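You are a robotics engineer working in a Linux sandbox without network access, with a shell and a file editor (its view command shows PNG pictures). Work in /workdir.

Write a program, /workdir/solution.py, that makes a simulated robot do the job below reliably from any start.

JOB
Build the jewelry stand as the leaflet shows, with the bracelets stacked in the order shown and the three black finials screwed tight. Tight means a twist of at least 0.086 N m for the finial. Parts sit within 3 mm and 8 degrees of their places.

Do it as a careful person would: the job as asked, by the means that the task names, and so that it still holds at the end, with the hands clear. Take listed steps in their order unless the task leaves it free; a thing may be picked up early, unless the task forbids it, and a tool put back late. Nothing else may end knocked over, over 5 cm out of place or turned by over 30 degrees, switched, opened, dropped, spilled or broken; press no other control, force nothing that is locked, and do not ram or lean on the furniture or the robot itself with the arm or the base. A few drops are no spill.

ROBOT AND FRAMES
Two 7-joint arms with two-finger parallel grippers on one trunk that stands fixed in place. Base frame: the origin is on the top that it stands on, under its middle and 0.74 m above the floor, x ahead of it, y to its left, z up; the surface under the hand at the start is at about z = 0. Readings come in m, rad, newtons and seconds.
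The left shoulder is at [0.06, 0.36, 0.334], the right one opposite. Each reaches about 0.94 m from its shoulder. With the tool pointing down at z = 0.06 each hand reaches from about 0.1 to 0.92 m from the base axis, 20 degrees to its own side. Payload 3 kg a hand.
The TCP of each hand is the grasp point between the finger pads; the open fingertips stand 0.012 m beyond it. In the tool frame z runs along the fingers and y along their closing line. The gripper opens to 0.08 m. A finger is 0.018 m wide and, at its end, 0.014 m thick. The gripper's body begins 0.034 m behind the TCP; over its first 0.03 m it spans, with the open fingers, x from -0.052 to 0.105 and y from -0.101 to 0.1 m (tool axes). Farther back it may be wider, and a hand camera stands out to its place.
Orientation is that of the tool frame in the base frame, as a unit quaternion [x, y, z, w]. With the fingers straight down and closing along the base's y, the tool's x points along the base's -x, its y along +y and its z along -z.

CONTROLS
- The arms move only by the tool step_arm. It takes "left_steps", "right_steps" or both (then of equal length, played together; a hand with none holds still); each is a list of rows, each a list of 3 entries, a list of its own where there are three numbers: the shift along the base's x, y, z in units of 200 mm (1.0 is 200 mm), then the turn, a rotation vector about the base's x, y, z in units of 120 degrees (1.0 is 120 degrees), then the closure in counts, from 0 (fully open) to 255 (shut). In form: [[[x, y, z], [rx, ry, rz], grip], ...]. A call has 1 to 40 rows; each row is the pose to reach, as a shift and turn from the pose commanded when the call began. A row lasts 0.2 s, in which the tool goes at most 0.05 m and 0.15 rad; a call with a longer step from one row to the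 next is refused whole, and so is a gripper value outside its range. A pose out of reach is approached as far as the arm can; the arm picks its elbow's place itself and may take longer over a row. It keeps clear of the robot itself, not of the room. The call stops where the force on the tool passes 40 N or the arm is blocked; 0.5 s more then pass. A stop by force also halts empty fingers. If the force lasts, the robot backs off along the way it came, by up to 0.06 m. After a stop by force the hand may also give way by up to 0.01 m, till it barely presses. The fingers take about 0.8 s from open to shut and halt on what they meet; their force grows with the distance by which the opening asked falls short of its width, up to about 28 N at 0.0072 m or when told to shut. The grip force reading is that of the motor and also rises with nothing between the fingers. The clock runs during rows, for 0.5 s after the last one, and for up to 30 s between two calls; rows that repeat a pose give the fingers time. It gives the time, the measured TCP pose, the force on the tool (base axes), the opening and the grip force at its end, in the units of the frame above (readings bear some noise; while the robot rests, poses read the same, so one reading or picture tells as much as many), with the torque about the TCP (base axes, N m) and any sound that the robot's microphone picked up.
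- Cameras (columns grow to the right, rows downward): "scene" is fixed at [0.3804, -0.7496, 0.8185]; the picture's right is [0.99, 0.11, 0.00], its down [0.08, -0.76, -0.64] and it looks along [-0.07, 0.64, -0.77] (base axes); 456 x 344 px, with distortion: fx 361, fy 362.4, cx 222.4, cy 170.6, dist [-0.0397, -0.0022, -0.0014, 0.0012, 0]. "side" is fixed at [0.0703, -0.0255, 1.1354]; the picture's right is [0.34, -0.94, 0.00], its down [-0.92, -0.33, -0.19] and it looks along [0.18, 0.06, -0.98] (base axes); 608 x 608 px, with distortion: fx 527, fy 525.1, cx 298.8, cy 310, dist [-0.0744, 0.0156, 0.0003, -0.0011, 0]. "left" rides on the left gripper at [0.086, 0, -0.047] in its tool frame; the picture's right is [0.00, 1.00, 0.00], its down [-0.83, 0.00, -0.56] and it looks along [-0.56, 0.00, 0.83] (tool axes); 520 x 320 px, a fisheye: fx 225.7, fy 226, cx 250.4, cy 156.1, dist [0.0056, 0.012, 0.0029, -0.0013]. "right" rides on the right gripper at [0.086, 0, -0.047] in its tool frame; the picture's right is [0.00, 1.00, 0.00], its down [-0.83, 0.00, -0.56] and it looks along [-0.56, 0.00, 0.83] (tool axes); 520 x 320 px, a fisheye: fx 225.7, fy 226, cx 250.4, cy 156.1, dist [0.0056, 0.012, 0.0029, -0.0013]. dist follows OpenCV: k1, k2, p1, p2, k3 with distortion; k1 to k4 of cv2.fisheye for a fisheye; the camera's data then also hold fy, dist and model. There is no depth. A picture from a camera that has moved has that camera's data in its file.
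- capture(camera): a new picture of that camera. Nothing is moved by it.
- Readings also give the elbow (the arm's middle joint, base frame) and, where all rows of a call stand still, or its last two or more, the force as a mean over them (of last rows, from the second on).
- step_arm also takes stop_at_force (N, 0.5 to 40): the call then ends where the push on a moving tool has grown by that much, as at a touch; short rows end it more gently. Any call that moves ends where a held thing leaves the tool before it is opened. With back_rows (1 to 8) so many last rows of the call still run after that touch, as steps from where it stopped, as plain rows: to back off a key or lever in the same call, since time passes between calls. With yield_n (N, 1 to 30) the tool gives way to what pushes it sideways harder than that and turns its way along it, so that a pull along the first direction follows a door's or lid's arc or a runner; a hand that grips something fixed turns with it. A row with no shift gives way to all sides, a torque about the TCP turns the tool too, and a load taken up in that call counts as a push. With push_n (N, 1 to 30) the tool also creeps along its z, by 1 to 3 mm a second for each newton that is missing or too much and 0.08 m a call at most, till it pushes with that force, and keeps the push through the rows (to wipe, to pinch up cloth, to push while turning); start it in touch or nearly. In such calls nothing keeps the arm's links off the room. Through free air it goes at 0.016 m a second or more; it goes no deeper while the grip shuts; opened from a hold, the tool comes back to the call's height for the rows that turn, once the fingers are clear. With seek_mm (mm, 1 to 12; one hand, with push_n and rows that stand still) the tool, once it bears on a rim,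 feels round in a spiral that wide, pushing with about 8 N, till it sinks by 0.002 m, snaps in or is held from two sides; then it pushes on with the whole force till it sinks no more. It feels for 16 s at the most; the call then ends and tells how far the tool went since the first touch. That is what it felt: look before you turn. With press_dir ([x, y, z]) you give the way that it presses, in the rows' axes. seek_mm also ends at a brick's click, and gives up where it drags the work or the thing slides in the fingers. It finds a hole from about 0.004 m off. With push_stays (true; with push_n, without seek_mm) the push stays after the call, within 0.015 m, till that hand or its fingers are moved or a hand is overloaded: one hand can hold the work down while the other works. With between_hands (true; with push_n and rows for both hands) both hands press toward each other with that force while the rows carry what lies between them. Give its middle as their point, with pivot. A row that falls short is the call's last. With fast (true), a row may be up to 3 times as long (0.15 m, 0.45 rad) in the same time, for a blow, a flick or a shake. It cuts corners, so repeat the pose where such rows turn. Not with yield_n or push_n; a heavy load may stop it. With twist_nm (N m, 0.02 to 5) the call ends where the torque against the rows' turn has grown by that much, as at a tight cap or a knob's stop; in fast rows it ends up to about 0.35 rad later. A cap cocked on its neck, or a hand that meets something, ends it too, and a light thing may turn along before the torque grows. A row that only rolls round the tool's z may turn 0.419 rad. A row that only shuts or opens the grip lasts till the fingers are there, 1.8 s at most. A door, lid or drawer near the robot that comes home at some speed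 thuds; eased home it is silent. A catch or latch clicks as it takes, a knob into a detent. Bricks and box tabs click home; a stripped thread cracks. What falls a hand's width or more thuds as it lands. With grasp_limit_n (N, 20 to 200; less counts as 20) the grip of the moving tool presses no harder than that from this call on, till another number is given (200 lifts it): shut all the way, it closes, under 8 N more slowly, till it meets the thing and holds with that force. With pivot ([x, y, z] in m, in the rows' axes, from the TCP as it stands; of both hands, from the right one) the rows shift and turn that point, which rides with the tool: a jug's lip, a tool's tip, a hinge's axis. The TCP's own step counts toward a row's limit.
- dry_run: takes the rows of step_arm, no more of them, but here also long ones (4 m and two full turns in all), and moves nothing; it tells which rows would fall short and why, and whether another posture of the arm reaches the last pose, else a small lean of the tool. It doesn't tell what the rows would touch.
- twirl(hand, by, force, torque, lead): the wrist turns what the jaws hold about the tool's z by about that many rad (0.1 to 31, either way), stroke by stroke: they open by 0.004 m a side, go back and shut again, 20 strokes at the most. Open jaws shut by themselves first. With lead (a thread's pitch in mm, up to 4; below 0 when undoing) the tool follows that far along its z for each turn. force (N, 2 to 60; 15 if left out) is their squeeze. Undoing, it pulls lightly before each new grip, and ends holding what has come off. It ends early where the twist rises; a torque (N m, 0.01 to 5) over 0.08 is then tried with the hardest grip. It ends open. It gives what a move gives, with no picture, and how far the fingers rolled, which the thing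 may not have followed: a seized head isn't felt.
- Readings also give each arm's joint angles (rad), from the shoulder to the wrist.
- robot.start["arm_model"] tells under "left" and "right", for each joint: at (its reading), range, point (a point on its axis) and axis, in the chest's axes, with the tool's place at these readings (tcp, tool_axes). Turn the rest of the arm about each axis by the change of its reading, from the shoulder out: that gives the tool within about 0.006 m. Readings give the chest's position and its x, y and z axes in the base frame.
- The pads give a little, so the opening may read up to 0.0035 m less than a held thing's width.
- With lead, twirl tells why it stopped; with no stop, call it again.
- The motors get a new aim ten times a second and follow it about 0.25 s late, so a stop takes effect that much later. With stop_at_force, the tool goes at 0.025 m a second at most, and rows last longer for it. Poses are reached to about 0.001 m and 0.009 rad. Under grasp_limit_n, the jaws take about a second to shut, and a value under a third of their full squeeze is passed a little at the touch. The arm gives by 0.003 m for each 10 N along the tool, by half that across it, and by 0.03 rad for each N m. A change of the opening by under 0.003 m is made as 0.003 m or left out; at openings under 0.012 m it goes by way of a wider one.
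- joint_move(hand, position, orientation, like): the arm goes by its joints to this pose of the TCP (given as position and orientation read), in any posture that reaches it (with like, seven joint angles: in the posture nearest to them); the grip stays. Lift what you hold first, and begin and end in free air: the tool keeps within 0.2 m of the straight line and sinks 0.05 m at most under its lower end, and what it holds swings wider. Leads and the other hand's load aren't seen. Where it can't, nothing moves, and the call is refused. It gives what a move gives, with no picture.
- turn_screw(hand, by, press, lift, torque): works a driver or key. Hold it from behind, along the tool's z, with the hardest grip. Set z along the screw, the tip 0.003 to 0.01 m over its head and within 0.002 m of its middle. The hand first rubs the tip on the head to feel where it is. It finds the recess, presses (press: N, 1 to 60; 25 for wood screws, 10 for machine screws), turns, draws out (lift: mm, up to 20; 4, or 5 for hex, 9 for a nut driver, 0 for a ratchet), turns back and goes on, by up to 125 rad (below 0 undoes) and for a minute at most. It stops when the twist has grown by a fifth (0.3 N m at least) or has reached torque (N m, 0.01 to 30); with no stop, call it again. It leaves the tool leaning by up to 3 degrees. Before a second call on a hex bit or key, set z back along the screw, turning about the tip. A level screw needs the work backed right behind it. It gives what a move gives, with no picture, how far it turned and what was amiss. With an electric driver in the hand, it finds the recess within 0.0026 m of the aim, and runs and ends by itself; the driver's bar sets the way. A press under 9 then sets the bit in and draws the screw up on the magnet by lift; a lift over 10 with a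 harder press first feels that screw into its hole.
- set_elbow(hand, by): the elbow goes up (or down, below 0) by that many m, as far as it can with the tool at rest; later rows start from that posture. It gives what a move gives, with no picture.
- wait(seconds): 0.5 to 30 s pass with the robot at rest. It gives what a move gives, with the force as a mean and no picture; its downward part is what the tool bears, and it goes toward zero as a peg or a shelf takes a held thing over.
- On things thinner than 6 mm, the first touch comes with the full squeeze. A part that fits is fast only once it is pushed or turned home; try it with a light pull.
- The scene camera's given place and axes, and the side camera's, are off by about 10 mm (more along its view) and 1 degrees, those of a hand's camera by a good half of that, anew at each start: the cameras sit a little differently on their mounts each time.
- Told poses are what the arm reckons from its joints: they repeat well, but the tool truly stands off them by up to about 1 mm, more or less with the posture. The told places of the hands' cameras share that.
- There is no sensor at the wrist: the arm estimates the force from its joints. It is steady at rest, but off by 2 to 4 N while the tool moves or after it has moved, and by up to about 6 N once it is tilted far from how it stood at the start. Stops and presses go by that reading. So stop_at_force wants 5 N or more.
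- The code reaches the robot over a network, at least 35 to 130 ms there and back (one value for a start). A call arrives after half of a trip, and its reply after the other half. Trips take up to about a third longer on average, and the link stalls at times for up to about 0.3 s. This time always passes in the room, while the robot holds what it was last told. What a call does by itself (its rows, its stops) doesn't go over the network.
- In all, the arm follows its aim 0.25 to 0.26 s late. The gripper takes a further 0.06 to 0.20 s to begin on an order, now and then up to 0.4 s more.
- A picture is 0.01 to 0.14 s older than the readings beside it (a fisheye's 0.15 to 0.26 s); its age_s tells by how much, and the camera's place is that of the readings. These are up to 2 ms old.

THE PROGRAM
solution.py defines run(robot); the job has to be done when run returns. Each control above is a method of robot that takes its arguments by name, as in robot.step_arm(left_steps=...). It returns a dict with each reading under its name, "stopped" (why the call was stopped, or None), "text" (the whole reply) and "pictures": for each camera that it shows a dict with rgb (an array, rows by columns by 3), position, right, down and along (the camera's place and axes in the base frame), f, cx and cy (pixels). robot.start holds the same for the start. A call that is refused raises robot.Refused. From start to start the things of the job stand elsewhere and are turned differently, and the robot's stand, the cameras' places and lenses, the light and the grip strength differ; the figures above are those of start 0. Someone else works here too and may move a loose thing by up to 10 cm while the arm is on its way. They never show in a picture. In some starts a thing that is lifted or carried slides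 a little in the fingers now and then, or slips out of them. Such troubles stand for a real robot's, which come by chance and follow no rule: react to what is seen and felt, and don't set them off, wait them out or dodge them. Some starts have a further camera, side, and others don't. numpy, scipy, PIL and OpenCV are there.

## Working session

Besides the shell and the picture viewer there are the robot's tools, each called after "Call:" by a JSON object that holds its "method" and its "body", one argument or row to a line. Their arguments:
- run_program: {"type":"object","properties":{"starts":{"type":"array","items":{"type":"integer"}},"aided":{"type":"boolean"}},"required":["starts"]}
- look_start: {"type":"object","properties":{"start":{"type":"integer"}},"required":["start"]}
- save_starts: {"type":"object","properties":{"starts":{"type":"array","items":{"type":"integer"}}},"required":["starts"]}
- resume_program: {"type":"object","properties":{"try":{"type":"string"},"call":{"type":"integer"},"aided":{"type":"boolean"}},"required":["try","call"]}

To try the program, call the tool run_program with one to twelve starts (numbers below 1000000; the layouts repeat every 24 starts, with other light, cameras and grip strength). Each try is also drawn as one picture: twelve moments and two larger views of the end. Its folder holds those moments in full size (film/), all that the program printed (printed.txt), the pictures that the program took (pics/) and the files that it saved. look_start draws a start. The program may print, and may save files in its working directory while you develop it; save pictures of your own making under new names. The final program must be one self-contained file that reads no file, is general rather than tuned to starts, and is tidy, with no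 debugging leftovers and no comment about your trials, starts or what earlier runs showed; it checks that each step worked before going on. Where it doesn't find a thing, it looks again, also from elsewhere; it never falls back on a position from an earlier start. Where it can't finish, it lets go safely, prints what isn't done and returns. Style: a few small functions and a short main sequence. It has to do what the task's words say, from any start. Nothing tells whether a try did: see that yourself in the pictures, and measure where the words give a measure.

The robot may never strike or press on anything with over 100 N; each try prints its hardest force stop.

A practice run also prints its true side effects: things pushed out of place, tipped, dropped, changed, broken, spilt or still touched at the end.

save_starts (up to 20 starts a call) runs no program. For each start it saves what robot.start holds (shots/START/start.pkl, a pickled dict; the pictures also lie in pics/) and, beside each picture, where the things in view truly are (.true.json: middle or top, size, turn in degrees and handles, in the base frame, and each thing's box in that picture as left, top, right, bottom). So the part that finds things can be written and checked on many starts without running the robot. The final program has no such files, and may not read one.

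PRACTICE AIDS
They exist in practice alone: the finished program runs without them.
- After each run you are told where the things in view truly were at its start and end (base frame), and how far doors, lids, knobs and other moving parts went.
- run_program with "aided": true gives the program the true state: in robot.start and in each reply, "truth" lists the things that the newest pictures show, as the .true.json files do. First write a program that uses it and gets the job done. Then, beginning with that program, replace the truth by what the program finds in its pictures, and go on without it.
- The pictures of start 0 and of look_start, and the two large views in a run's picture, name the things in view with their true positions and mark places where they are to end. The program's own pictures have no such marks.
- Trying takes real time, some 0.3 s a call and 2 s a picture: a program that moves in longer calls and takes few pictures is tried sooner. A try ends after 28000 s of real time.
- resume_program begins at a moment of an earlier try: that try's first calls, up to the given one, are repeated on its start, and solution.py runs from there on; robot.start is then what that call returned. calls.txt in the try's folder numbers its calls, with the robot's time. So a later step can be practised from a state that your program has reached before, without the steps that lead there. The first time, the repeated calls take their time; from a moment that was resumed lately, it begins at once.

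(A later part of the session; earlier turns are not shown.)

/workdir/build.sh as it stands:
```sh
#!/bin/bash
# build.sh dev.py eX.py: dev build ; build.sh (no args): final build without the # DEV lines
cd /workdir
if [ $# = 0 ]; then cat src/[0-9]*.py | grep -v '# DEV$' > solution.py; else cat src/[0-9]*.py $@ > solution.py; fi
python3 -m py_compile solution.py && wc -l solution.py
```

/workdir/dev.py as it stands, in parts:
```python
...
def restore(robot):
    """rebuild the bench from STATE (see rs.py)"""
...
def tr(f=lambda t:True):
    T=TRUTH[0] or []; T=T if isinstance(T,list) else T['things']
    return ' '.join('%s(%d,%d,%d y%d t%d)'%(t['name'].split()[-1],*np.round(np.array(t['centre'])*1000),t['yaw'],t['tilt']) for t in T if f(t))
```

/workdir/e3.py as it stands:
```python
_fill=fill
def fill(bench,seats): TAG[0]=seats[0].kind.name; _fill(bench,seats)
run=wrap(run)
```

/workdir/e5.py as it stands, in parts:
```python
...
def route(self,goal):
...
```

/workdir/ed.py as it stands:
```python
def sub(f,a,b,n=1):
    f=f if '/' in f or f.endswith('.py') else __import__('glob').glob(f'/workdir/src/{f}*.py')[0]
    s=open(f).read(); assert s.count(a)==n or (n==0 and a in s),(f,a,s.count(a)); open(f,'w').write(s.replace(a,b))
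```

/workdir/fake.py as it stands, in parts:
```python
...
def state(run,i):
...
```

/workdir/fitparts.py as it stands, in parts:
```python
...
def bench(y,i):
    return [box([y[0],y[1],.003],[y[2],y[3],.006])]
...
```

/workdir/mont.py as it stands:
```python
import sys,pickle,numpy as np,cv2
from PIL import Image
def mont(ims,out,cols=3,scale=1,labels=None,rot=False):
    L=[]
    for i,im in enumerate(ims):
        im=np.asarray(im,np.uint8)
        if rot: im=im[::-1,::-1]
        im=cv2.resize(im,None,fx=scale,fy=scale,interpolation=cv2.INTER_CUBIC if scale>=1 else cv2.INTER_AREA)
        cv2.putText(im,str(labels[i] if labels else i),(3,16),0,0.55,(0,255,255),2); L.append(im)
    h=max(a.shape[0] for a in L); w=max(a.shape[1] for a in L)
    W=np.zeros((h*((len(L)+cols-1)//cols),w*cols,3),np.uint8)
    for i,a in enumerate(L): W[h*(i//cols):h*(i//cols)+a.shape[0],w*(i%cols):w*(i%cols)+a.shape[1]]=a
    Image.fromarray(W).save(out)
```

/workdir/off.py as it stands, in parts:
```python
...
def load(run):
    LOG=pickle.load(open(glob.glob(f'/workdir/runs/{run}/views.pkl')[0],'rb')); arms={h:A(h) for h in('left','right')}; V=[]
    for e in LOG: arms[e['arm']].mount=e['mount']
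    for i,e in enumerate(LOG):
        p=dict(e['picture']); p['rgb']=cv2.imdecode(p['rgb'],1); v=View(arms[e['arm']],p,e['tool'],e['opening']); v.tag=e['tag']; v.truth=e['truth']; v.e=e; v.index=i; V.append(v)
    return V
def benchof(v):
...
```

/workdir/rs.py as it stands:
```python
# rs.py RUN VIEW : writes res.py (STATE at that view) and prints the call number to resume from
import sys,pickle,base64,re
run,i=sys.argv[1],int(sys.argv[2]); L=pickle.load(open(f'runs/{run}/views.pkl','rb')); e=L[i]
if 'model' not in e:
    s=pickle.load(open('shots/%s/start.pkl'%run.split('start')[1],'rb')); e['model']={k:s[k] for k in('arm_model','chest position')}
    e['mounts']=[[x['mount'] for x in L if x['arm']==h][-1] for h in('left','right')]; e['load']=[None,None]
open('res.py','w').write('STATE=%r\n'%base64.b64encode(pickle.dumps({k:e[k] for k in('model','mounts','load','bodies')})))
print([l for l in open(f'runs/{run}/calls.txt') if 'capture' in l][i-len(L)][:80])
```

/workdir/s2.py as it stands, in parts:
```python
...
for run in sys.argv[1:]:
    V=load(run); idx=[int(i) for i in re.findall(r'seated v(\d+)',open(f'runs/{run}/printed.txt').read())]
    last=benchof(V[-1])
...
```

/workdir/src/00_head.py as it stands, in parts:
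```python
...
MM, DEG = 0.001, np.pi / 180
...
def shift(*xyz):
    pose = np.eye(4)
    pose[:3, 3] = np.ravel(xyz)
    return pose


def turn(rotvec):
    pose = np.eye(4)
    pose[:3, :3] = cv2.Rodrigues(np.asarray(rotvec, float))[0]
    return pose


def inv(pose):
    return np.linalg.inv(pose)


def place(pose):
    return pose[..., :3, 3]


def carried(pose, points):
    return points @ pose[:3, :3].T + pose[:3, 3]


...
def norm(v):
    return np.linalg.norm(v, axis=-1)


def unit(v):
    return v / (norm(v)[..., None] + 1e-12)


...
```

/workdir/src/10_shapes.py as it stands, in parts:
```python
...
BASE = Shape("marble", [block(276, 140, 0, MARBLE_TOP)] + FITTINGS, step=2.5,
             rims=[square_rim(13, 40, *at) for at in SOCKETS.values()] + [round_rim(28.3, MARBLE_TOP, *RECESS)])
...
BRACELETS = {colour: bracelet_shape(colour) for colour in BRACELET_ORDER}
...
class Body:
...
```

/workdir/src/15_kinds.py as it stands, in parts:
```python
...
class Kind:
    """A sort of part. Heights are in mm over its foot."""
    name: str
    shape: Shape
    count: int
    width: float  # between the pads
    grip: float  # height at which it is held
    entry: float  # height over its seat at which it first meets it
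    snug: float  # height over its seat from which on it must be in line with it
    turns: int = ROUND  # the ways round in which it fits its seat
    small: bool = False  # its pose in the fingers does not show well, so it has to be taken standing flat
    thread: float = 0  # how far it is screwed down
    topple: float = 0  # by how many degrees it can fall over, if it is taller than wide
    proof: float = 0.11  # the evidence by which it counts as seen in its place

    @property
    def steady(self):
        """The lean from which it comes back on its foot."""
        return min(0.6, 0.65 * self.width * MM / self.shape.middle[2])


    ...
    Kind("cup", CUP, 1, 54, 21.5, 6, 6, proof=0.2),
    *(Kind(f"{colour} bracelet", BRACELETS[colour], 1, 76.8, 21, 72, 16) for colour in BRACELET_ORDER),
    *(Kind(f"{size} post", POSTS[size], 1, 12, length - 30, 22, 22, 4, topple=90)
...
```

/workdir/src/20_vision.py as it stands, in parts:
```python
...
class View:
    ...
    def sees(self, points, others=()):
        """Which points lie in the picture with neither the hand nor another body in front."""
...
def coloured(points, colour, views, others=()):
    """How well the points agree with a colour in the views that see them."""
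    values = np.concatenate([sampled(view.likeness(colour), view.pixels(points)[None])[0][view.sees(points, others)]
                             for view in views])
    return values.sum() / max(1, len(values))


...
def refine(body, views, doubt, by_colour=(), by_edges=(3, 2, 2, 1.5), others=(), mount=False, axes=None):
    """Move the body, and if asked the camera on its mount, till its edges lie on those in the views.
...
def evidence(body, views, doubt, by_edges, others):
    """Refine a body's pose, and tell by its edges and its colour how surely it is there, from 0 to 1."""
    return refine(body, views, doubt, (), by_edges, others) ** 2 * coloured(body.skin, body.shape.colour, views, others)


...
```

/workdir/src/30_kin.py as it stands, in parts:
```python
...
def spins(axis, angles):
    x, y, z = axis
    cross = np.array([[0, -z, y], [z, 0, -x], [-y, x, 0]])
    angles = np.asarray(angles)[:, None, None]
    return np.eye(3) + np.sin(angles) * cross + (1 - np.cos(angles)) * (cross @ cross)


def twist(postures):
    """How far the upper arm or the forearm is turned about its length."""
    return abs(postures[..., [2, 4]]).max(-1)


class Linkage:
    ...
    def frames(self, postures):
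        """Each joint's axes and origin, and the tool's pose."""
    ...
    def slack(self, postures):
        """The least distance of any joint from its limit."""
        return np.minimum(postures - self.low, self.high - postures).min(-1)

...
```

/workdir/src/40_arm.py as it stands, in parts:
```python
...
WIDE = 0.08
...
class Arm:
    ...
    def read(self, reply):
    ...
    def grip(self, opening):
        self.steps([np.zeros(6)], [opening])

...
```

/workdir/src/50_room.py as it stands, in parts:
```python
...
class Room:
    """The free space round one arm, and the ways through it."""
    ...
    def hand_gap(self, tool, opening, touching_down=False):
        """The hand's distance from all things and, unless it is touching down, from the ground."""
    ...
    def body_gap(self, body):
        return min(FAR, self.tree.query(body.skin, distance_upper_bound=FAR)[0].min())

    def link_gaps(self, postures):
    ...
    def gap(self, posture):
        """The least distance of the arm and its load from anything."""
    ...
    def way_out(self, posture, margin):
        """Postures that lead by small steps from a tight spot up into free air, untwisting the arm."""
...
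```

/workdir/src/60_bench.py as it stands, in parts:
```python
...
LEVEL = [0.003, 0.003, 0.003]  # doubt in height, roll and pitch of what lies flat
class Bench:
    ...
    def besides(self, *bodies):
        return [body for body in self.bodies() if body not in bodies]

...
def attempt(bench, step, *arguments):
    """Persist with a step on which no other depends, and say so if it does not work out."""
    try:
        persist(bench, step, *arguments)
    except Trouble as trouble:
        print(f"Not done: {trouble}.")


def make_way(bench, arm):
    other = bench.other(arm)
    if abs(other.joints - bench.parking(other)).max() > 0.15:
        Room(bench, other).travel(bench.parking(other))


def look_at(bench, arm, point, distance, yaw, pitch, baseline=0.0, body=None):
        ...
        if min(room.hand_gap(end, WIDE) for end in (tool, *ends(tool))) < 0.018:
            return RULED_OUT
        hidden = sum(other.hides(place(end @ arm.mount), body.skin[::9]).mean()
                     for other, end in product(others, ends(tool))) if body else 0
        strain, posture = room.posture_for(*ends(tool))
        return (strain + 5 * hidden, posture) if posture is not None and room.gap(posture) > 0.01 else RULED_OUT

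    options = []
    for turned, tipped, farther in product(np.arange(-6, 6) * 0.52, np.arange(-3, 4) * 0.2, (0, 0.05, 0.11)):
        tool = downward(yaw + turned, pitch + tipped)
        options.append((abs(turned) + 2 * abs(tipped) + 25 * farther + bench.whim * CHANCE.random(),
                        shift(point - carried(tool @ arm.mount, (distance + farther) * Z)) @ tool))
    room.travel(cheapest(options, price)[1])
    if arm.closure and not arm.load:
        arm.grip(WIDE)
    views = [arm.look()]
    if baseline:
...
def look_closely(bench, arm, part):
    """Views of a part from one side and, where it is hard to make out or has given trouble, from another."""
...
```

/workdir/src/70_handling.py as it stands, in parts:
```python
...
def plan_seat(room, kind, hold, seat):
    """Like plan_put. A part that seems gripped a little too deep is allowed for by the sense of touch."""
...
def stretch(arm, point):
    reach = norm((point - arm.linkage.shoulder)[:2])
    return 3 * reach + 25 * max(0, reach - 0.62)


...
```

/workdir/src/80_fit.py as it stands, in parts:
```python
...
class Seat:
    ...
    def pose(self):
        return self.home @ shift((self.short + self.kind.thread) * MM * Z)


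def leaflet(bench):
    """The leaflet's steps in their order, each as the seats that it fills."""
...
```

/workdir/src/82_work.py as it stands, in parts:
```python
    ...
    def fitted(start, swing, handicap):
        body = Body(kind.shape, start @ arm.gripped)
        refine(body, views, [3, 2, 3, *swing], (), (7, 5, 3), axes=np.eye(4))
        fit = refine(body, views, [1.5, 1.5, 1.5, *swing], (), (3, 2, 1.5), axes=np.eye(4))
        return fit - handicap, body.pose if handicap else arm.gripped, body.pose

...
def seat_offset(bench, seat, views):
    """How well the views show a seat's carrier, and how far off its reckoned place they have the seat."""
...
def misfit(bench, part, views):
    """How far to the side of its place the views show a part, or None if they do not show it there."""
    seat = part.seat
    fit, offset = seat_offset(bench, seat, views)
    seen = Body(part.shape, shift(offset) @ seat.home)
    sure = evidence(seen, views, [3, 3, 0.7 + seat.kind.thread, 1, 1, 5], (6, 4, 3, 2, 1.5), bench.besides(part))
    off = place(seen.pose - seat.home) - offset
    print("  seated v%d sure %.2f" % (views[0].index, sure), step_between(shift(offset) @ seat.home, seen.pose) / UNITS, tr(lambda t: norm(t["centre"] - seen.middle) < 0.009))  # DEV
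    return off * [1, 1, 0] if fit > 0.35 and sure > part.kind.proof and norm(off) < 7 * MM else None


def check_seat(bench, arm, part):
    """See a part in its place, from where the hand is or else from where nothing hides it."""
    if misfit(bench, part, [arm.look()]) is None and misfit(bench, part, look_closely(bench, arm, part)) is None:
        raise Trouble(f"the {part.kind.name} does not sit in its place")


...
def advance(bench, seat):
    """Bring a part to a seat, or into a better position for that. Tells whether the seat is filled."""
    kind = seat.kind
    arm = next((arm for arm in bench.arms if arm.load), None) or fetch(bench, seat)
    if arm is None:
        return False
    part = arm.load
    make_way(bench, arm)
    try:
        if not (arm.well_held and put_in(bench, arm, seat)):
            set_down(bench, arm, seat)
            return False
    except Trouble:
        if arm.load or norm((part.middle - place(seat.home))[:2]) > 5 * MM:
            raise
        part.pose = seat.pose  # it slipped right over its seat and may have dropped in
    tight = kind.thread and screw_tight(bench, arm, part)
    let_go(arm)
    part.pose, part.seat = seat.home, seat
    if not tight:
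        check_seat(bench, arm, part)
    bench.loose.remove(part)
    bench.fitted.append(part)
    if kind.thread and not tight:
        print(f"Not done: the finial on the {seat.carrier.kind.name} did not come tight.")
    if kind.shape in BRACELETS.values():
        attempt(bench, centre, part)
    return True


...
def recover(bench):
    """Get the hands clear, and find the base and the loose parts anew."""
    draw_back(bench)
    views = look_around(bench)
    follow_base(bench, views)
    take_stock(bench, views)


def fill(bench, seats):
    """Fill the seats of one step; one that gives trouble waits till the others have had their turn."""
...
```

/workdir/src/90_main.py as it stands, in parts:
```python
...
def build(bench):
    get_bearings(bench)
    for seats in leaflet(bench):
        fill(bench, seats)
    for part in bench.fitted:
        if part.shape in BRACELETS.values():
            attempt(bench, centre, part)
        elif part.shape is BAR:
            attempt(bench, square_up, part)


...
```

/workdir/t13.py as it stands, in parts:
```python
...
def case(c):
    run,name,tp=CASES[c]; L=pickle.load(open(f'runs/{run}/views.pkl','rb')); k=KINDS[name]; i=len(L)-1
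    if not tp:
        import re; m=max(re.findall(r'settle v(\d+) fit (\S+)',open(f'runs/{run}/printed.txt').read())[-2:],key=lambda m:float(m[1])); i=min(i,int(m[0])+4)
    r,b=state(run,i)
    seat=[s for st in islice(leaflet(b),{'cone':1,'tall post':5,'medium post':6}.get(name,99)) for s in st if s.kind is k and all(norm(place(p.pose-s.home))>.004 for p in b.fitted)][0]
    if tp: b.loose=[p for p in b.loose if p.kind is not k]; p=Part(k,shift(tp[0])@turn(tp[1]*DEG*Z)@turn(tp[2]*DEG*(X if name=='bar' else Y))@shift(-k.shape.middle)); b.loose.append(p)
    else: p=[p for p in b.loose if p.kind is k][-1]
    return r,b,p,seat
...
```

```bash
cd /workdir; cat off.py | head -60; cat e9.py; ls runs | sed 's/_start.*//' | uniq -c | tail -12; grep -n "seated" runs/034_start73/printed.txt | tail -5; du -sh runs; df -h . | tail -1
```

```text
import glob,pickle,time,sys
exec(''.join(open(f).read() for f in sorted(glob.glob('/workdir/src/[0-8]*.py'))))
from mont import mont
np.set_printoptions(precision=1,suppress=True,linewidth=170)
class A:
    def __init__(s,n): s.name=n; s.mount=np.array([[0,-.827,-.5622,.0858],[1,0,0,0],[0,-.5622,.827,-.0472],[0,0,0,1]])
def oldviews(run,arms):
    V=[]
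    for p in pickle.load(open(f'/workdir/runs/{run}/shots.pkl','rb')):
        h=p['cam']
        if h not in arms: continue
        T=shift(p['read'][h+'_position']); T[:3,:3]=Rotation.from_quat(p['read'][h+'_orientation']).as_matrix()
        V.append(View(arms[h],p,T,p['read'][h+'_gripper_width']))
    return V
def overlay(v,bodies,k=2,crop=None,size=380):
    im=cv2.resize(np.uint8(v.picture['rgb']),None,fx=k,fy=k,interpolation=cv2.INTER_CUBIC)
    for b in bodies:
        P=carried(b.pose,b.shape.edges_seen(carried(inv(b.pose),place(v.eye)),False)[0]); P=P[v.sees(P)]
        for u in ((v.pixels(P)+.5)*k-.5).round().astype(int): im[u[1]:u[1]+1+k//5,u[0]:u[0]+1+k//5]=(0,0,255) if k<3 else (0,255,255)
    if crop is not None:
        uv=v.pixels(crop.skin).clip([0,0],[520,320]); c=(uv.min(0)+uv.max(0))*k/2; r=int((np.ptp(uv,axis=0).max()/2+10)*k)
        im=cv2.resize(cv2.getRectSubPix(im,(2*r,2*r),tuple(map(float,c))),(size,size),interpolation=cv2.INTER_AREA)
    return im
def load(run):
    LOG=pickle.load(open(glob.glob(f'/workdir/runs/{run}/views.pkl')[0],'rb')); arms={h:A(h) for h in('left','right')}; V=[]
    for e in LOG: arms[e['arm']].mount=e['mount']
    for i,e in enumerate(LOG):
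        p=dict(e['picture']); p['rgb']=cv2.imdecode(p['rgb'],1); v=View(arms[e['arm']],p,e['tool'],e['opening']); v.tag=e['tag']; v.truth=e['truth']; v.e=e; v.index=i; V.append(v)
    return V
def benchof(v):
    b=Bench.__new__(Bench); b.loose=[]; b.fitted=[]; b.leaflets=[]; b.letdowns=[]
    for n,pose,f in v.e['bodies']:
        if n=='mat': b.mat=Body(MAT,pose)
        elif n=='leaflet': b.leaflets.append(Body(LEAFLET,pose))
        elif n=='base': b.base=Body(BASE,pose)
        else: (b.fitted if f else b.loose).append(Part(KINDS[n],pose))
    return b
# test: bracelets are put on 3.7 mm off; stop after the bracelets
_ta=take_aim; _R=np.random.default_rng()
def take_aim(bench,arm,seat):
    g=_ta(bench,arm,seat)
    if g is not None and 'bracelet' in seat.kind.name:
        a=_R.uniform(0,6.28); print('CHECK off by',np.round(3.7*turn(a*Z)[:2,0],1),'base angle %.0f'%(((a-heading(bench.base.pose))/DEG+180)%360-180)); g=shift(3.7*MM*turn(a*Z)[:3,0])@g
    return g
_lf=leaflet
def leaflet(bench):
    for i,s in zip(range(4),_lf(bench)): yield s
_ce=centre
def centre(bench,arm,seat,b):
    try: _ce(bench,arm,seat,b)
    finally: print('CHECK after',tr(lambda t:'bracelet' in t['name'] and norm((t['centre']-b.middle)[:2])<.02))
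      8 023
     12 024
      1 025
     12 026
     12 027
      1 028
      4 029
      4 030
     12 031
      2 032
     12 033
     12 034
236:  seated v241 sure 0.08 [-0.02  0.64  0.05  0.29  0.22  0.3 ] 
239:  seated v245 sure 0.05 [0.34 1.15 0.1  0.11 0.19 0.09] 
242:  seated v249 sure 0.19 [ 0.34  0.42  0.15 -0.14  0.25  0.01] 
244:  seated v253 sure 0.34 [-4.49  0.46  0.46  0.21 -0.84  0.18] 
246:  seated v257 sure 0.29 [-1.61  0.29  1.03 -0.59 -0.92 -0.77] 
11G	runs
/dev/vda        252G   12G   70G  15% /
```

```bash
cd /workdir && sed -n 232,247p runs/034_start73/printed.txt | cut -c1-150; cat > t14.py <<'EOF'
# bracelet off-centre measurement variants on logged 4-view sets
from off import *
import re,io,contextlib
def variants(b,p,views,home):
    o=b.besides(p); R={}
    def run(stages,start=0*X):
        s=Body(p.shape,shift(start)@home)
        for d,c,e in stages: f=refine(s,views,d,c,e,o)
        return f**2*coloured(s.skin,s.shape.colour,views,o),place(s.pose-home)[:2]/MM
    D=[3,3,.7,1,1,5]
    R['now']=run([(D,(),(6,4,3,2,1.5))])
    R['col']=run([(D,(8,5,3),(2,1.5))])
    R['multi']=max([run([(D,(),(3,2,1.5))],s) for s in [0*X]+list(3.5*MM*spins(Z,np.arange(6)*np.pi/3)[...,0])],key=lambda r:r[0])
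    return R
for run in sys.argv[1:]:
  for f in sorted(glob.glob(f'runs/{run}/printed.txt')):
    run=f.split('/')[1]; V=load(run)
    for m in re.finditer(r'seated v(\d+)',open(f).read()):
        i=int(m[1]); b=benchof(V[i]); views=V[i:i+4]
        if len(views)<4 or len({v.arm.name for v in views})>1 or abs(norm(place(views[2].tool-views[3].tool))-.1)>.01 or abs(norm(place(views[0].tool-views[1].tool))-.1)>.01: continue
        eye=(views[0].eye+views[1].eye)/2
        B=[p for p in b.fitted if 'bracelet' in p.kind.name]
        if not B: continue
        p=min(B,key=lambda p:norm(carried(inv(eye),p.middle)[:2]))
        if norm(carried(inv(eye),p.middle)[:2])>.004: continue
        c=Body(BASE,b.base.pose); refine(c,views,[2,2,1,*LEVEL[1:],.2],(),(6,4,3,2,1.5),b.besides(b.base))
        home=c.pose@inv(b.base.pose)@p.pose
        T=views[-1].truth or []; col=[t for t in T if 'column' in t['name']]; br=[t for t in T if 'resin' in t['name'] and norm(t['centre']-p.middle)<.008]
        tru=(np.subtract(br[0]['centre'],col[0]['centre'])[:2]/MM) if col and br else None
        R=variants(b,p,views,home)
        print(run,i,p.kind.name[:3],len(B),'true',tru,*('%s %.2f %s'%(k,*r) for k,r in R.items()))
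EOF
python t14.py 034_start73 '030*' 034_start74 034_start75
```

```text
0.55 0.09* 0.04* screw 1.5 -0.00
  carrier fit 0.68 [-0.02  0.44  0.04] v237
  seated v237 sure 0.21 [-0.04  0.43 -0.02  0.07 -0.07  0.16] 
  carrier fit 0.66 [0.2  0.42 0.15] v241
  seated v241 sure 0.08 [-0.02  0.64  0.05  0.29  0.22  0.3 ] 
Trying again: the yellow bracelet does not show in the middle of the column.
  carrier fit 0.66 [-0.09  0.63 -0.02] v245
  seated v245 sure 0.05 [0.34 1.15 0.1  0.11 0.19 0.09] 
Trying again: the yellow bracelet does not show in the middle of the column.
  carrier fit 0.66 [ 0.23  0.4  -0.08] v249
  seated v249 sure 0.19 [ 0.34  0.42  0.15 -0.14  0.25  0.01] 
  carrier fit 0.65 [-0.41  0.78  0.15] v253
  seated v253 sure 0.34 [-4.49  0.46  0.46  0.21 -0.84  0.18] 
  carrier fit 0.68 [-0.71  0.55 -0.25] v257
  seated v257 sure 0.29 [-1.61  0.29  1.03 -0.59 -0.92 -0.77] 
  pinch 0.0094 [-1.  -1.1  0.5]
034_start73 58 red 1 true None now 0.30 [0.2 0.3] col 0.29 [0.2 0.3] multi 0.30 [0.3 0.4]
034_start73 69 yel 2 true None now 0.34 [0.1 0.1] col 0.34 [0.1 0.1] multi 0.34 [0.2 0. ]
034_start73 80 tea 3 true None now 0.23 [0.4 0.4] col 0.23 [0.5 0.2] multi 0.24 [0.4 0.4]
034_start73 237 red 3 true None now 0.21 [-0.1  0.2] col 0.20 [-0.1  0.2] multi 0.21 [0.  0.1]
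034_start73 241 yel 3 true None now 0.08 [-0.1  0.4] col 0.16 [ 2.3 -1.8] multi 0.16 [ 2.4 -2. ]
034_start73 245 yel 3 true None now 0.05 [0.4 0.9] col 0.06 [ 3.  -0.9] multi 0.08 [ 3.2 -2. ]
034_start73 249 yel 3 true None now 0.18 [0.3 0.3] col 0.26 [ 2.4 -1.4] multi 0.28 [ 2.8 -1.1]
034_start73 253 tea 3 true None now 0.34 [-4.3  0.1] col 0.34 [-4.4  0.2] multi 0.34 [-4.4  0.2]
034_start73 257 tea 3 true None now 0.29 [-1.3  0.1] col 0.29 [-1.3  0. ] multi 0.29 [-1.3  0.1]
030_start17 64 yel 2 true [-1. -1.] now 0.22 [-1.1  0.2] col 0.21 [ 1.2 -2.9] multi 0.23 [-1.1  0.3]
030_start17 75 tea 3 true [-1.  0.] now 0.16 [-2.1 -0.7] col 0.15 [-2.1 -0.7] multi 0.16 [-2.2 -0.8]
030_start18 57 red 1 true [ 0. -2.] now 0.32 [-0.3 -1.6] col 0.33 [-0.3 -1.6] multi 0.33 [-0.3 -1.6]
030_start18 66 yel 2 true [0. 0.] now 0.16 [-0.2  0.5] col 0.11 [-0.8 -1.6] multi 0.16 [-0.2  0.6]
030_start6 53 red 1 true [-1.  1.] now 0.11 [-1.4  0.6] col 0.11 [-0.9  0.3] multi 0.12 [-0.5  0.1]
030_start6 69 yel 2 true [0. 1.] now 0.20 [-0.5  0.5] col 0.20 [-0.6  0.5] multi 0.20 [-0.5  0.4]
030_start6 71 yel 2 true [0. 1.] now 0.52 [-0.4  0.2] col 0.52 [-0.4  0.3] multi 0.53 [-0.4  0.2]
030_start6 84 tea 3 true [0. 0.] now 0.11 [1.5 0.4] col 0.12 [1.7 0.3] multi 0.11 [ 1.5 -0.3]
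030_start9 58 red 1 true [ 0. -3.] now 0.35 [-0. -4.] col 0.34 [-0.  -3.9] multi 0.35 [-0.  -3.9]
030_start9 60 red 1 true [ 0. -3.] now 0.35 [-0.  -4.1] col 0.35 [-0.1 -4.1] multi 0.35 [-0.1 -4.1]
030_start9 62 red 1 true [ 0. -3.] now 0.32 [ 0.  -3.8] col 0.31 [ 0.  -3.8] multi 0.32 [ 0.  -3.8]
030_start9 75 yel 2 true [ 0. -1.] now 0.42 [-0.7 -0.9] col 0.42 [-0.7 -0.9] multi 0.42 [-0.6 -0.8]
034_start74 58 red 1 true None now 0.28 [0.2 1.2] col 0.28 [0.3 1.2] multi 0.29 [0.2 1.2]
034_start74 69 yel 2 true None now 0.30 [ 0.2 -0.6] col 0.30 [ 0.2 -0.5] multi 0.31 [ 0.3 -0.9]
034_start74 80 tea 3 true None now 0.24 [0.1 1.2] col 0.24 [0.1 1.2] multi 0.24 [0.  1.2]
034_start74 175 red 3 true None now 0.26 [-0.  1.] col 0.25 [-0.   0.9] multi 0.26 [-0.  1.]
034_start74 179 yel 3 true None now 0.29 [-0.  -0.4] col 0.24 [-0.2 -0.2] multi 0.30 [-0.1 -0.7]
034_start74 183 tea 3 true None now 0.36 [-0.3  2. ] col 0.36 [-0.3  2. ] multi 0.36 [-0.2  2. ]
034_start74 187 tea 3 true None now 0.35 [ 0.5 -0.1] col 0.35 [ 0.5 -0.1] multi 0.36 [ 0.5 -0. ]
034_start75 53 red 1 true None now 0.21 [-0.4  0.7] col 0.22 [-0.3  0.5] multi 0.23 [-0.4  0.5]
034_start75 64 yel 2 true None now 0.41 [ 0.1 -1. ] col 0.41 [ 0.1 -1. ] multi 0.42 [ 0.1 -1. ]
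034_start75 75 tea 3 true None now 0.23 [-0.9 -0.8] col 0.22 [-0.9 -0.8] multi 0.23 [-0.8 -0.8]
034_start75 175 red 3 true None now 0.11 [-0.5  1. ] col 0.13 [-0.6  0.7] multi 0.15 [-0.6  0.8]
034_start75 179 yel 3 true None now 0.18 [-0.3 -0.8] col 0.18 [-0.4 -0.8] multi 0.18 [-0.3 -0.8]
034_start75 183 yel 3 true None now 0.00 [-0.3  1.6] col 0.00 [-0.   0.9] multi 0.00 [0.2 1. ]
```

```bash
cd /workdir && cat > _e.py <<'EOF'
from ed import sub
s=open('src/82_work.py').read()
a=s.index('    seat = part.seat\n    fit, offset = seat_offset'); b=s.index('def check_seat')
s=s[:a]+'''    def fitted(aside, widths):
        seen = Body(part.shape, shift(offset + aside) @ home)
        sure = evidence(seen, views, [3, 3, 0.7 + kind.thread, 1, 1, 5], widths, bench.besides(part))
        return sure, place(seen.pose - home) - offset

    kind, home = part.kind, part.seat.home
    fit, offset = seat_offset(bench, part.seat, views)
    fits = [fitted(kind.play * MM * turn(angle * Z)[:3, 0], (3, 2, 1.5)) for angle in range(6) if kind.play]
    sure, off = max([fitted(0, (6, 4, 3, 2, 1.5)), *fits], key=lambda f: f[0])
    print("  seated v%d sure %.2f" % (views[0].index, sure), off / MM, tr(lambda t: norm(t["centre"] - part.middle) < 0.009))  # DEV
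    return off * [1, 1, 0] if fit > 0.35 and sure > kind.proof and norm(off) < 7 * MM else None


'''+s[b:]
open('src/82_work.py','w').write(s)
sub('82','if kind.shape in BRACELETS.values():','if kind.play:')
sub('90','if part.shape in BRACELETS.values():','if part.kind.play:')
sub('15','''    topple: float''','''    play: float = 0  # how far off the middle of its seat it can lie
    topple: float''')
sub('15','76.8, 21, 72, 16)','76.8, 21, 72, 16, play=3.5)')
sub('60','(0, 0.05, 0.11))','(0, 0.05, 0.11, 0.19))')
EOF
python _e.py; ./build.sh dev.py e3.py; cat fake.py | head -70; grep -n "Trying\|Not done" runs/034_start8[02]/printed.txt
```

```text
2067 solution.py
# kinematic stand-in for the robot, for planning tests
from off import *
import json
class Fake:
    class Refused(Exception): pass
    def __init__(s,n):
        s.start=pickle.load(open(f'/workdir/shots/{n}/start.pkl','rb')); s.L={h:Linkage(s.start['arm_model'][h],s.start['chest position']) for h in('left','right')}
        s.q={h:np.array(s.start[h+'_joint angles']) for h in s.L}; s.w={h:.08 for h in s.L}; s.t=0; s.n=0; s.minw=0
    def rep(s):
        r={'stopped':None,'text':''}; s.n+=1
        for h in s.L:
            T=s.L[h].frames(s.q[h])[2][0]; r.update({h+'_position':place(T),h+'_orientation':Rotation.from_matrix(T[:3,:3]).as_quat(),h+'_joint angles':s.q[h],h+'_ft_force':[0,0,0],h+'_wrist_torque':[0,0,0],h+'_gripper_width':s.w[h]})
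        return r
    def wait(s,seconds): s.t+=seconds; return s.rep()
    def capture(s,camera): return s.start
    def joint_move(s,hand,position,orientation,like): s.t+=1+1.28*abs(like-s.q[hand]).max(); s.q[hand]=np.array(like); return s.rep()
    def step_arm(s,**k):
        for h in s.L:
            T=s.L[h].frames(s.q[h])[2][0]
            for a,b,g in k.get(h+'_steps',[]):
                s.q[h]=s.L[h].followed(s.q[h],nudged(T,np.r_[np.multiply(a,.2),np.multiply(b,120*DEG)]),1)[-1]; s.w[h]=max(s.minw,.08*(1-g/255)); s.t+=.2
                if s.L[h].slack(s.q[h])<0: print('!! joint limit',h)
        s.t+=.5; return s.rep()
def truth(n):
    T={}
    for f in glob.glob(f'/workdir/shots/{n}/pics/*.true.json'):
        for t in json.load(open(f))['things']: T[(t['name'],tuple(t['centre']))]=t
    return list(T.values())
def setup(n):
    r=Fake(n); b=Bench(r); cols=list(BRACELET_ORDER)
    for t in truth(n):
        nm=t['name']; R=turn(t['yaw']*DEG*Z); c=np.array(t['centre'])
        if nm=='marble base': b.base=Body(BASE,shift(c)@R@shift(-BASE.middle)); continue
        k=KINDS[cols.pop()+' bracelet' if nm=='resin bracelet' else nm.replace('brass ','') if 'post' in nm else nm.split()[-1]]
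        if k.name=='tall post': b.mat=Body(MAT,shift(c[0]-.085,c[1]-.255,0))
        if t['tilt']>12: R=R@turn(t['tilt']*DEG*X)
        p=Part(k,shift(c)@R@shift(-k.shape.middle)); b.loose.append(p)
    b.leaflets=[Body(LEAFLET,b.mat.pose@shift(.163,[-50,22,51,-10,-5,40,50,20,-10,-50,41,128,30,0,0,-13,-70,0,10,0,-50,20,0,0][n]*MM,0))]
    for a in b.arms:
        a.slide(shift(-0.02, 0, 0.38 - a.tool[2, 3]) @ a.tool, 0.04); a.slide(shift(0.37, a.tool[1, 3], 0.36) @ downward(0, 34 * DEG), 0.04)
    return r,b
def state(run,i):
    e=pickle.load(open(f'/workdir/runs/{run}/views.pkl','rb'))[i]; r=Fake(int(run.split('start')[1])%24); r.start.update(e['model'])
    r.L={h:Linkage(r.start['arm_model'][h],r.start['chest position']) for h in r.L}
    for h,q in zip(('left','right'),e['joints']): r.q[h]=np.array(q)
    r.w[e['arm']]=e['opening']; b=Bench(r)
    for n,pose,f in e['bodies']:
        if n=='mat': b.mat=Body(MAT,pose)
        elif n=='leaflet': b.leaflets.append(Body(LEAFLET,pose))
        elif n=='base': b.base=Body(BASE,pose)
        else: (b.fitted if f else b.loose).append(Part(KINDS[n],pose))
    for a,m,l in zip(b.arms,e['mounts'],e['load']):
        a.mount=m; a.read(r.rep()); a.hover=a.tool
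        if l: a.load=b.loose[l[0]]; a.hold,a.gripped,_,a.hover=l[1:]; a.closure=255; r.minw=a.opening
    return r,b
runs/034_start80/printed.txt:28:Trying again: the left arm has no clear way.
runs/034_start80/printed.txt:29:Trying again: the left arm has no clear way.
runs/034_start80/printed.txt:30:Trying again: the left arm has no clear way.
runs/034_start80/printed.txt:192:Trying again: the left arm cannot get there.
runs/034_start80/printed.txt:193:Trying again: the left arm cannot get there.
runs/034_start80/printed.txt:194:Trying again: the left arm cannot get there.
runs/034_start80/printed.txt:195:Not done: the left arm cannot get there.
runs/034_start80/printed.txt:196:Trying again: the left arm cannot get there.
runs/034_start80/printed.txt:197:Trying again: the left arm cannot get there.
runs/034_start80/printed.txt:198:Trying again: the left arm cannot get there.
runs/034_start80/printed.txt:199:Not done: the left arm cannot get there.
runs/034_start82/printed.txt:192:Trying again: the right arm cannot get there.
runs/034_start82/printed.txt:193:Trying again: the right arm cannot get there.
runs/034_start82/printed.txt:194:Trying again: the right arm cannot get there.
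runs/034_start82/printed.txt:195:Not done: the right arm cannot get there.
runs/034_start82/printed.txt:198:Trying again: the yellow bracelet does not show in the middle of the column.
runs/034_start82/printed.txt:201:Trying again: the yellow bracelet does not show in the middle of the column.
```

```bash
cd /workdir && sed -n 20,36p runs/034_start80/printed.txt | cut -c1-170; cat > t15.py <<'EOF'
# final bracelet views, kinematically
from fake import *
for run in sys.argv[1:]:
    r,b=state(run,-1)
    if len(b.fitted)<16: continue
    out=[]
    for p in b.fitted:
        if p.kind.play:
            arm=min(b.arms,key=lambda a:stretch(a,p.middle)); t=time.time()
            try:
                make_way(b,arm); V=look_closely(b,arm,p)
                out.append('%s d %.0f,%.0f apart %.0f seen %.2f (%.0fs)'%(arm.name[0],norm(place(V[0].eye)-p.middle)/MM,norm(place(V[2].eye)-p.middle)/MM,np.arccos(unit(place(V[0].eye+V[1].eye)/2-p.middle)@unit(place(V[2].eye+V[3].eye)/2-p.middle))/DEG,np.mean([v.sees(p.skin,b.besides(p)).mean() for v in V]),time.time()-t))
            except Trouble as e: out.append(str(e))
    print(run[-2:],*out,sep=' | ')
EOF
python t15.py 034_start{72,74,75,77,79,80,81,82,83}
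```

```text
  peck left 0.6 [-2.9 -1.   0.9] [-0.05 -0.01  0.55  0.24 -0.1  -0.14]
  carrier fit 0.77 [0.78 0.25 0.31] v24
  seated v24 sure 0.57 [-0.2  -0.13  0.02 -0.41  0.1  -0.17] 
cone left [414.86 354.36  36.16]
  settle v25 fit 0.87 lean 1.3 off flat 1.0 [416.02 353.68  34.57]
  hover v27 sure 0.64 pitch 31
  gripped [-0.54  0.02 -0.08 -0.14 -0.28 -0.02] [0.1 0.3 1.1] 0.0218 True
  hold v28 fit 0.96 alt 0.90 w 21.8 [-0.27  0.07 -0.23  0.05  0.12  0.03] 
Trying again: the left arm has no clear way.
Trying again: the left arm has no clear way.
Trying again: the left arm has no clear way.
  base gain -0.00 [ 0.46  0.12  0.   -0.    0.   -0.55]
  stock tall 0.56 medi 0.62 shor 0.54 colu 0.67 cone 0.50 cup 0.76 red  0.73 yell 0.86 teal 0.70 bar 0.66 bar 0.82 bar 0.66 fini 0.50 fini 0.32 fini 0.48
  hold v35 fit 0.85 alt 0.79 w 21.6 [ 0.11  0.03 -0.22  0.03  0.05  0.01] 
  carrier fit 0.82 [-0.09  0.35  0.47] v35
  peck left 9.2 [-1.3 -1.2  0. ] [ 0.31  0.44  9.22 -0.14  0.1  -0.06]
  peck left 0.9 [-0.2 -0.9 -0.7] [-0.93 -0.03  0.92 -0.09  0.16  0.02]
72 | l d 212,212 apart 52 seen 0.31 (3s) | l d 212,212 apart 32 seen 0.33 (4s) | l d 164,164 apart 11 seen 0.66 (2s)
74 | l d 212,212 apart 51 seen 0.31 (4s) | l d 212,212 apart 51 seen 0.33 (4s) | l d 164,164 apart 11 seen 0.66 (2s)
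75 | l d 271,271 apart 43 seen 0.27 (3s) | l d 271,271 apart 15 seen 0.31 (4s) | l d 271,271 apart 10 seen 0.92 (2s)
77 | l d 212,212 apart 51 seen 0.31 (4s) | l d 163,163 apart 11 seen 0.32 (4s) | l d 163,212 apart 30 seen 0.67 (2s)
79 | l d 212,212 apart 8 seen 0.25 (3s) | l d 163,163 apart 11 seen 0.31 (3s) | l d 163,270 apart 38 seen 0.78 (2s)
80 | l d 270,349 apart 26 seen 0.40 (2s) | l d 349,349 apart 16 seen 0.38 (3s) | l d 349,349 apart 1 seen 0.97 (1s)
81 | l d 212,212 apart 52 seen 0.31 (3s) | l d 212,212 apart 32 seen 0.34 (4s) | l d 163,163 apart 11 seen 0.66 (2s)
82 | r d 349,349 apart 11 seen 0.32 (3s) | r d 270,270 apart 6 seen 0.24 (3s) | r d 349,349 apart 1 seen 0.97 (2s)
83 | r d 212,212 apart 32 seen 0.31 (4s) | r d 212,212 apart 32 seen 0.33 (5s) | r d 212,163 apart 31 seen 0.67 (2s)
```

```bash
cd /workdir && cat > /tmp/t.py <<'EOF'
from fake import *
r,b=state('034_start80',28); a=b.arms[0]; room=Room(b,a)
seat=[s for s in next(leaflet(b)) if s.kind.name=='cone' and all(norm(place(p.pose-s.home))>.004 for p in b.fitted)][0]
pl=plan_seat(room,seat.kind,a.hold,seat)[1]
print(place(a.tool)*1e3,a.joints.round(2),'gap',room.gap(a.joints)*1e3,room.hand_gap(a.tool,a.opening)*1e3,room.link_gaps(a.joints)*1e3,room.body_gap(a.load)*1e3,'goal',room.gap(pl[1])*1e3,pl[1], a.linkage.slack(a.joints), twist(a.joints))
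for k in range(4):
    t=time.time()
    try: print(len(room.route(pl[1])))
    except Trouble as e: print(e)
    print('%.0f s'%(time.time()-t))
m=max(0,.7*min(room.gap(a.joints),room.gap(pl[1]))-MM)
for k in range(4):
    S=room.way_out(a.joints,m); print(len(S),len(S) and place(a.linkage.frames(S[-1])[2][0])*1e3)
EOF
cp /tmp/t.py _t.py; python _t.py; cat src/30_kin.py | grep -n "def " 
```

```text
[410.1 344.5  96.6] [ 1.8  0.6 -1.2  3.   0.5 -0.1 -2.1] gap 24.298707023262978 24.298707023262978 [30.] 30.0 goal 22.389162331819534 [ 0.7 -0.   0.2  2.8 -0.1  0.9 -0.1] 0.06086999999999998 1.204
2
1 s
3
2 s
the left arm has no clear way
4 s
2
1 s
4 [380.7 251.3  89.4]
5 [441.8 236.5 143.5]
6 [442.8 293.8 153.4]
3 [438.6 351.5 134.4]
7:def spins(axis, angles):
14:def twist(postures):
22:    def __init__(self, model, chest):
28:    def frames(self, postures):
40:    def slack(self, postures):
44:    def postures(self, tool):
64:    def followed(self, posture, tool, count=6):
```

```bash
cd /workdir && cat > _e.py <<'EOF'
from ed import sub
sub('50','''            if chain is not None:
                return chain
''','''            if chain is not None:
                return chain
            margin -= 0.3 * max(0, margin - 7 * MM)
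''')
EOF
python _e.py; sed -i 's/for k in range(4):\n    t=time/X/; s/^for k in range(4):$/for k in range(12):/' _t.py; python _t.py | head -25 | tr '\n' ' '; cat e5.py; cat dr.sh
```

```text
[410.1 344.5  96.6] [ 1.8  0.6 -1.2  3.   0.5 -0.1 -2.1] gap 24.298707023262978 24.298707023262978 [30.] 30.0 goal 22.389162331819534 [ 0.7 -0.   0.2  2.8 -0.1  0.9 -0.1] 0.06086999999999998 1.204 3 1 s 3 2 s the left arm has no clear way 5 s 3 1 s 4 4 s 3 2 s the left arm has no clear way 7 s the left arm has no clear way 5 s 3 1 s 3 2 s 3 2 s 3 4 s # deliberate drops at random moments of the carry
RNG=[None]; P={}; DEF=[.4]; DROPPED={}
_route=Room.route
def route(self,goal):
    way=_route(self,goal); arm=self.arm
    if arm.load and arm.well_held and DROPPED.get(arm.load.kind.name,0)<arm.load.kind.count and RNG[0].random()<P.get(arm.load.kind.name.split()[-1],DEF[0]):
        Q=np.r_[[arm.joints],way]; L=np.cumsum(np.r_[0,abs(np.diff(Q,axis=0)).max(1)+.5]); u=RNG[0].random()*L[-1]; k=np.searchsorted(L,u)
        for q in list(Q[1:k])+[Q[k-1]+(u-L[k-1])/(L[k]-L[k-1])*(Q[k]-Q[k-1])]: self.go(q)
        DROPPED[arm.load.kind.name]=DROPPED.get(arm.load.kind.name,0)+1
        print('>>> DROP',arm.load.kind.name,arm.load.middle/MM,'v%d'%len(LOG))
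        arm.steps([np.zeros(6)]*4,[min(WIDE,arm.opening+.01)]*3+[0])
        print('>>> still held',arm.opening); return _route(self,goal)
    return way
Room.route=route
@wrap
def run(robot):
    RNG[0]=np.random.default_rng(int(np.sum(robot.start['pictures']['left']['rgb'],dtype=np.int64)))
    bench=Bench(robot); get_bearings(bench)
    for seats in leaflet(bench):
        TAG[0]=seats[0].kind.name
        try: fill(bench,seats)
        except Trouble as t:
            print('FAILSTEP',t,'v%d'%len(LOG)); attempt(bench,stand_clear)
            if TAG[0]!='finial': break
    print('DONE')
#!/bin/bash
# dr.sh RUN: drops, troubles and outcome per start, compact
for f in $(ls -v runs/$1_*/printed.txt); do echo -n "$(basename $(dirname $f) | sed 's/.*start//'): "; grep -E '^(>>>|Trying|Not done|FAILSTEP|DONE|Traceback|[A-Za-z]*Error)' $f | sed -E 's/>>> DROP ([a-z ]*) \[.*\] (v[0-9]*)/<\1 \2>/; s/Trying again: the ([a-z ]*) slipped.*/~\1/; s/Trying again: (the )?//; s/is in sight and within reach/reach/; s/fingers met something on their way down to the/met/; s/is not where it was/gone/; s/cannot be gripped where it lies/nogrip/' | awk '/^~/ && p ~ /^</ {p=$0; next} {p=$0; print}' | uniq -c | sed -E 's/^ *1 //; s/^ *([0-9]+) /\1x /' | tr '\n' ' '; echo; done
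```

```bash
cd /workdir && python -c "
from ed import sub
sub('50','(150, 6))','(400, 6))')"; head -3 e[0-9].py | cut -c1-160; cat dev.py
```

```text
==> e1.py <==
import time
def run(robot):
    np.set_printoptions(precision=2,suppress=True,linewidth=170)

==> e2.py <==
@wrap
def run(robot):
    bench=Bench(robot); TAG[0]='first'; first_look(bench); TAG[0]='cal'

==> e3.py <==
_fill=fill
def fill(bench,seats): TAG[0]=seats[0].kind.name; _fill(bench,seats)
run=wrap(run)

==> e4.py <==
@wrap
def run(robot):
    bench=Bench(robot); arm=bench.arms[0]; out=[]

==> e5.py <==
# deliberate drops at random moments of the carry
RNG=[None]; P={}; DEF=[.4]; DROPPED={}
_route=Room.route

==> e6.py <==
_leaflet=leaflet
def leaflet(bench):
    for seats in _leaflet(bench):

==> e7.py <==
@wrap
def run(robot):
    bench=restore(robot); arm=bench.arms[0]; arm.load=None; wide=.031

==> e8.py <==
_st=screw_tight
def screw_tight(bench,arm,f):
    t=_st(bench,arm,f); m=arm.tool

==> e9.py <==
# test: bracelets are put on 3.7 mm off; stop after the bracelets
_ta=take_aim; _R=np.random.default_rng()
def take_aim(bench,arm,seat):
# ---- dev wrapper: saves views, logs calls
import pickle,time,traceback
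np.set_printoptions(precision=2,suppress=True,linewidth=170)
LOG=[]; TAG=['']; TRUTH=[None]
def _look(self):
    self.call("wait", seconds=0.5); r=self.robot.capture(camera=self.name); p=r["pictures"][self.name]
    TRUTH[0]=r.get('truth')
    q=dict(p); q['rgb']=cv2.imencode('.png',np.uint8(p['rgb']))[1]
    LOG.append(dict(arm=self.name,picture=q,tool=self.tool,opening=self.opening,mount=self.mount,tag=TAG[0],truth=r.get('truth'),hold=self.hold,mounts=[a.mount for a in B[0].arms],model=MODEL[0],load=[(B[0].loose.index(a.load),a.hold,a.gripped,0,a.hover) if a.load in B[0].loose else None for a in B[0].arms],joints=[a.joints for a in B[0].arms],bodies=[(getattr(getattr(b,'kind',0),'name','base' if b.shape is BASE else 'mat' if b.shape is MAT else 'leaflet'),b.pose,b in B[0].fitted) for b in [B[0].mat,B[0].base]+B[0].leaflets+B[0].loose+B[0].fitted if b]))
    v=View(self,p,self.tool,self.opening); v.index=len(LOG)-1
    return v
Arm.look=_look; B=[]
_init=Bench.__init__
MODEL=[0]
def _i(self,robot): MODEL[0]={k:robot.start[k] for k in('arm_model','chest position')}; _init(self,robot); B.append(self)
Bench.__init__=_i
_call=Arm.call
def _c(self,control,**k):
    r=_call(self,control,**k); t=said(r)
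    if any(w in t for w in('thud','crack','sound','heard','out of reach','left the','passed its limit','blocked','slip')): print('  ##',self.name,control,'t%.0f v%d'%(r['time_s'],len(LOG)),t)
    return r
Arm.call=_c
def wrap(main):
    def run(robot):
        t=time.time()
        try: main(robot)
        except Exception: print(traceback.format_exc())
        pickle.dump(LOG,open('views.pkl','wb')); print('real %.0f s cpu %.0f s views %d'%(time.time()-t,time.process_time(),len(LOG))); print(' '*3000)
    return run
def restore(robot):
    """rebuild the bench from STATE (see rs.py)"""
    import base64
    e=pickle.loads(base64.b64decode(STATE)); st=dict(robot.wait(seconds=0.5)); st.update(e['model'])
    st['pictures']={h:dict(right=X,down=Y,along=Z,position=X) for h in('left','right')}
    class R: pass
    r=R(); r.start=st; b=Bench(r)
    for a,m in zip(b.arms,e['mounts']): a.robot=robot; a.mount=m; a.closure=int(255*(1-min(1,a.opening/WIDE)))
    for n,pose,f in e['bodies']:
        if n=='mat': b.mat=Body(MAT,pose)
        elif n=='leaflet': b.leaflets.append(Body(LEAFLET,pose))
        elif n=='base': b.base=Body(BASE,pose)
        else: (b.fitted if f else b.loose).append(Part(KINDS[n],pose))
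    for a,l in zip(b.arms,e['load']):
        if l: a.load=b.loose[l[0]]; a.hold,a.gripped,a.pinch,a.hover=l[1:]; a.closure=255
    return b
def said(r): return ' | '.join(l for l in r['text'].split('\n') if not l.startswith(('left_','right_','time_s','chest')))[:400]
def tr(f=lambda t:True):
    T=TRUTH[0] or []; T=T if isinstance(T,list) else T['things']
    return ' '.join('%s(%d,%d,%d y%d t%d)'%(t['name'].split()[-1],*np.round(np.array(t['centre'])*1000),t['yaw'],t['tilt']) for t in T if f(t))
```

```bash
cd /workdir; cat rs.py; cat build.sh; grep -n "slipped\|seen cone\|settle" runs/034_start76/printed.txt | head -12 | cut -c1-150
```

```text
# rs.py RUN VIEW : writes res.py (STATE at that view) and prints the call number to resume from
import sys,pickle,base64,re
run,i=sys.argv[1],int(sys.argv[2]); L=pickle.load(open(f'runs/{run}/views.pkl','rb')); e=L[i]
if 'model' not in e:
    s=pickle.load(open('shots/%s/start.pkl'%run.split('start')[1],'rb')); e['model']={k:s[k] for k in('arm_model','chest position')}
    e['mounts']=[[x['mount'] for x in L if x['arm']==h][-1] for h in('left','right')]; e['load']=[None,None]
open('res.py','w').write('STATE=%r\n'%base64.b64encode(pickle.dumps({k:e[k] for k in('model','mounts','load','bodies')})))
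print([l for l in open(f'runs/{run}/calls.txt') if 'capture' in l][i-len(L)][:80])
#!/bin/bash
# build.sh dev.py eX.py: dev build ; build.sh (no args): final build without the # DEV lines
cd /workdir
if [ $# = 0 ]; then cat src/[0-9]*.py | grep -v '# DEV$' > solution.py; else cat src/[0-9]*.py $@ > solution.py; fi
python3 -m py_compile solution.py && wc -l solution.py
6:  seen cone 0.18 [467. 194.  35.] 2; 0.16 [480. 260.  35.] 4; 0.04 [484. 264.  30.] 4; 0.06 [491. 273.  18.] 99; 0.05 [480. 206.  19.] 97; 0.02 [499
14:  settle v18 fit 0.93 lean 0.1 off flat 0.3 [465.65 195.14  35.32]
24:  settle v25 fit 0.79 lean 0.3 off flat 0.6 [478.49 260.01  35.53]
28:Trying again: the cone slipped out of the fingers.
31:  seen cone 0.14 [571. 314.  34.] 5; 0.02 [584. 312.  26.] 1; 0.05 [313.  62.  50.] 2; 0.40 [590. 309.   9.] 105; 0.06 [565. 299.   9.] 101; 0.04 [
35:  seen cone 0.18 [571. 313.  34.] 8; 0.06 [580. 312.  25.] 6; 0.04 [314.  62.  52.] 1; 0.20 [591. 310.  10.] 105; 0.06 [567. 300.   8.] 102; 0.02 [
37:  settle v41 fit 0.73 lean 0.4 off flat 0.9 [ 422.71 -174.63   41.35]
44:  settle v48 fit 0.79 lean 0.4 off flat 0.5 [ 354.33 -175.75   41.79]
57:  settle v57 fit 0.54 lean 2.4 off flat 1.5 [463.3  -24.19  15.31]
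69:  seen cone 0.20 [577. 312.  25.] 9; 0.01 [579. 311.  21.] 9; 0.07 [313.  62.  51.] 1; 0.02 [307. 145.  53.] 1; 0.06 [590. 310.   9.] 107; 0.06 [56
71:  settle v72 fit 0.68 lean 103.8 off flat 64.5 [591.8  309.74   9.58]
78:  seen cone 0.17 [572. 314.  34.] 5; 0.07 [580. 312.  25.] 5; 0.04 [314.  64.  51.] 2; 0.04 [305. 144.  56.] 2; 0.03 [589. 309.  11.] 105; 0.05 [56
```

```bash
cd /workdir && cat > e10.py <<'EOF'
# resume: restore, recover, and do the next STEPS open steps
STEPS=1
@wrap
def run(robot):
    bench=restore(robot); n=0
    for a in bench.arms: a.load=None; a.grip(WIDE)
    for seats in leaflet(bench):
        for s in list(seats):
            for p in bench.fitted:
                if p.kind is s.kind and norm(place(p.pose-s.home))<.004: p.seat=s; seats.remove(s)
        if seats:
            if not n:
                bench.loose=[p for p in bench.loose if p.kind not in [s.kind for s in seats]]; recover(bench)
            TAG[0]=seats[0].kind.name; fill(bench,seats); n+=1
            if n>=STEPS: break
    attempt(bench,stand_clear); print('DONE')
EOF
python rs.py 034_start78 221; ./build.sh dev.py res.py e10.py
```

```text
888 1423.7 s capture

2082 solution.py
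```

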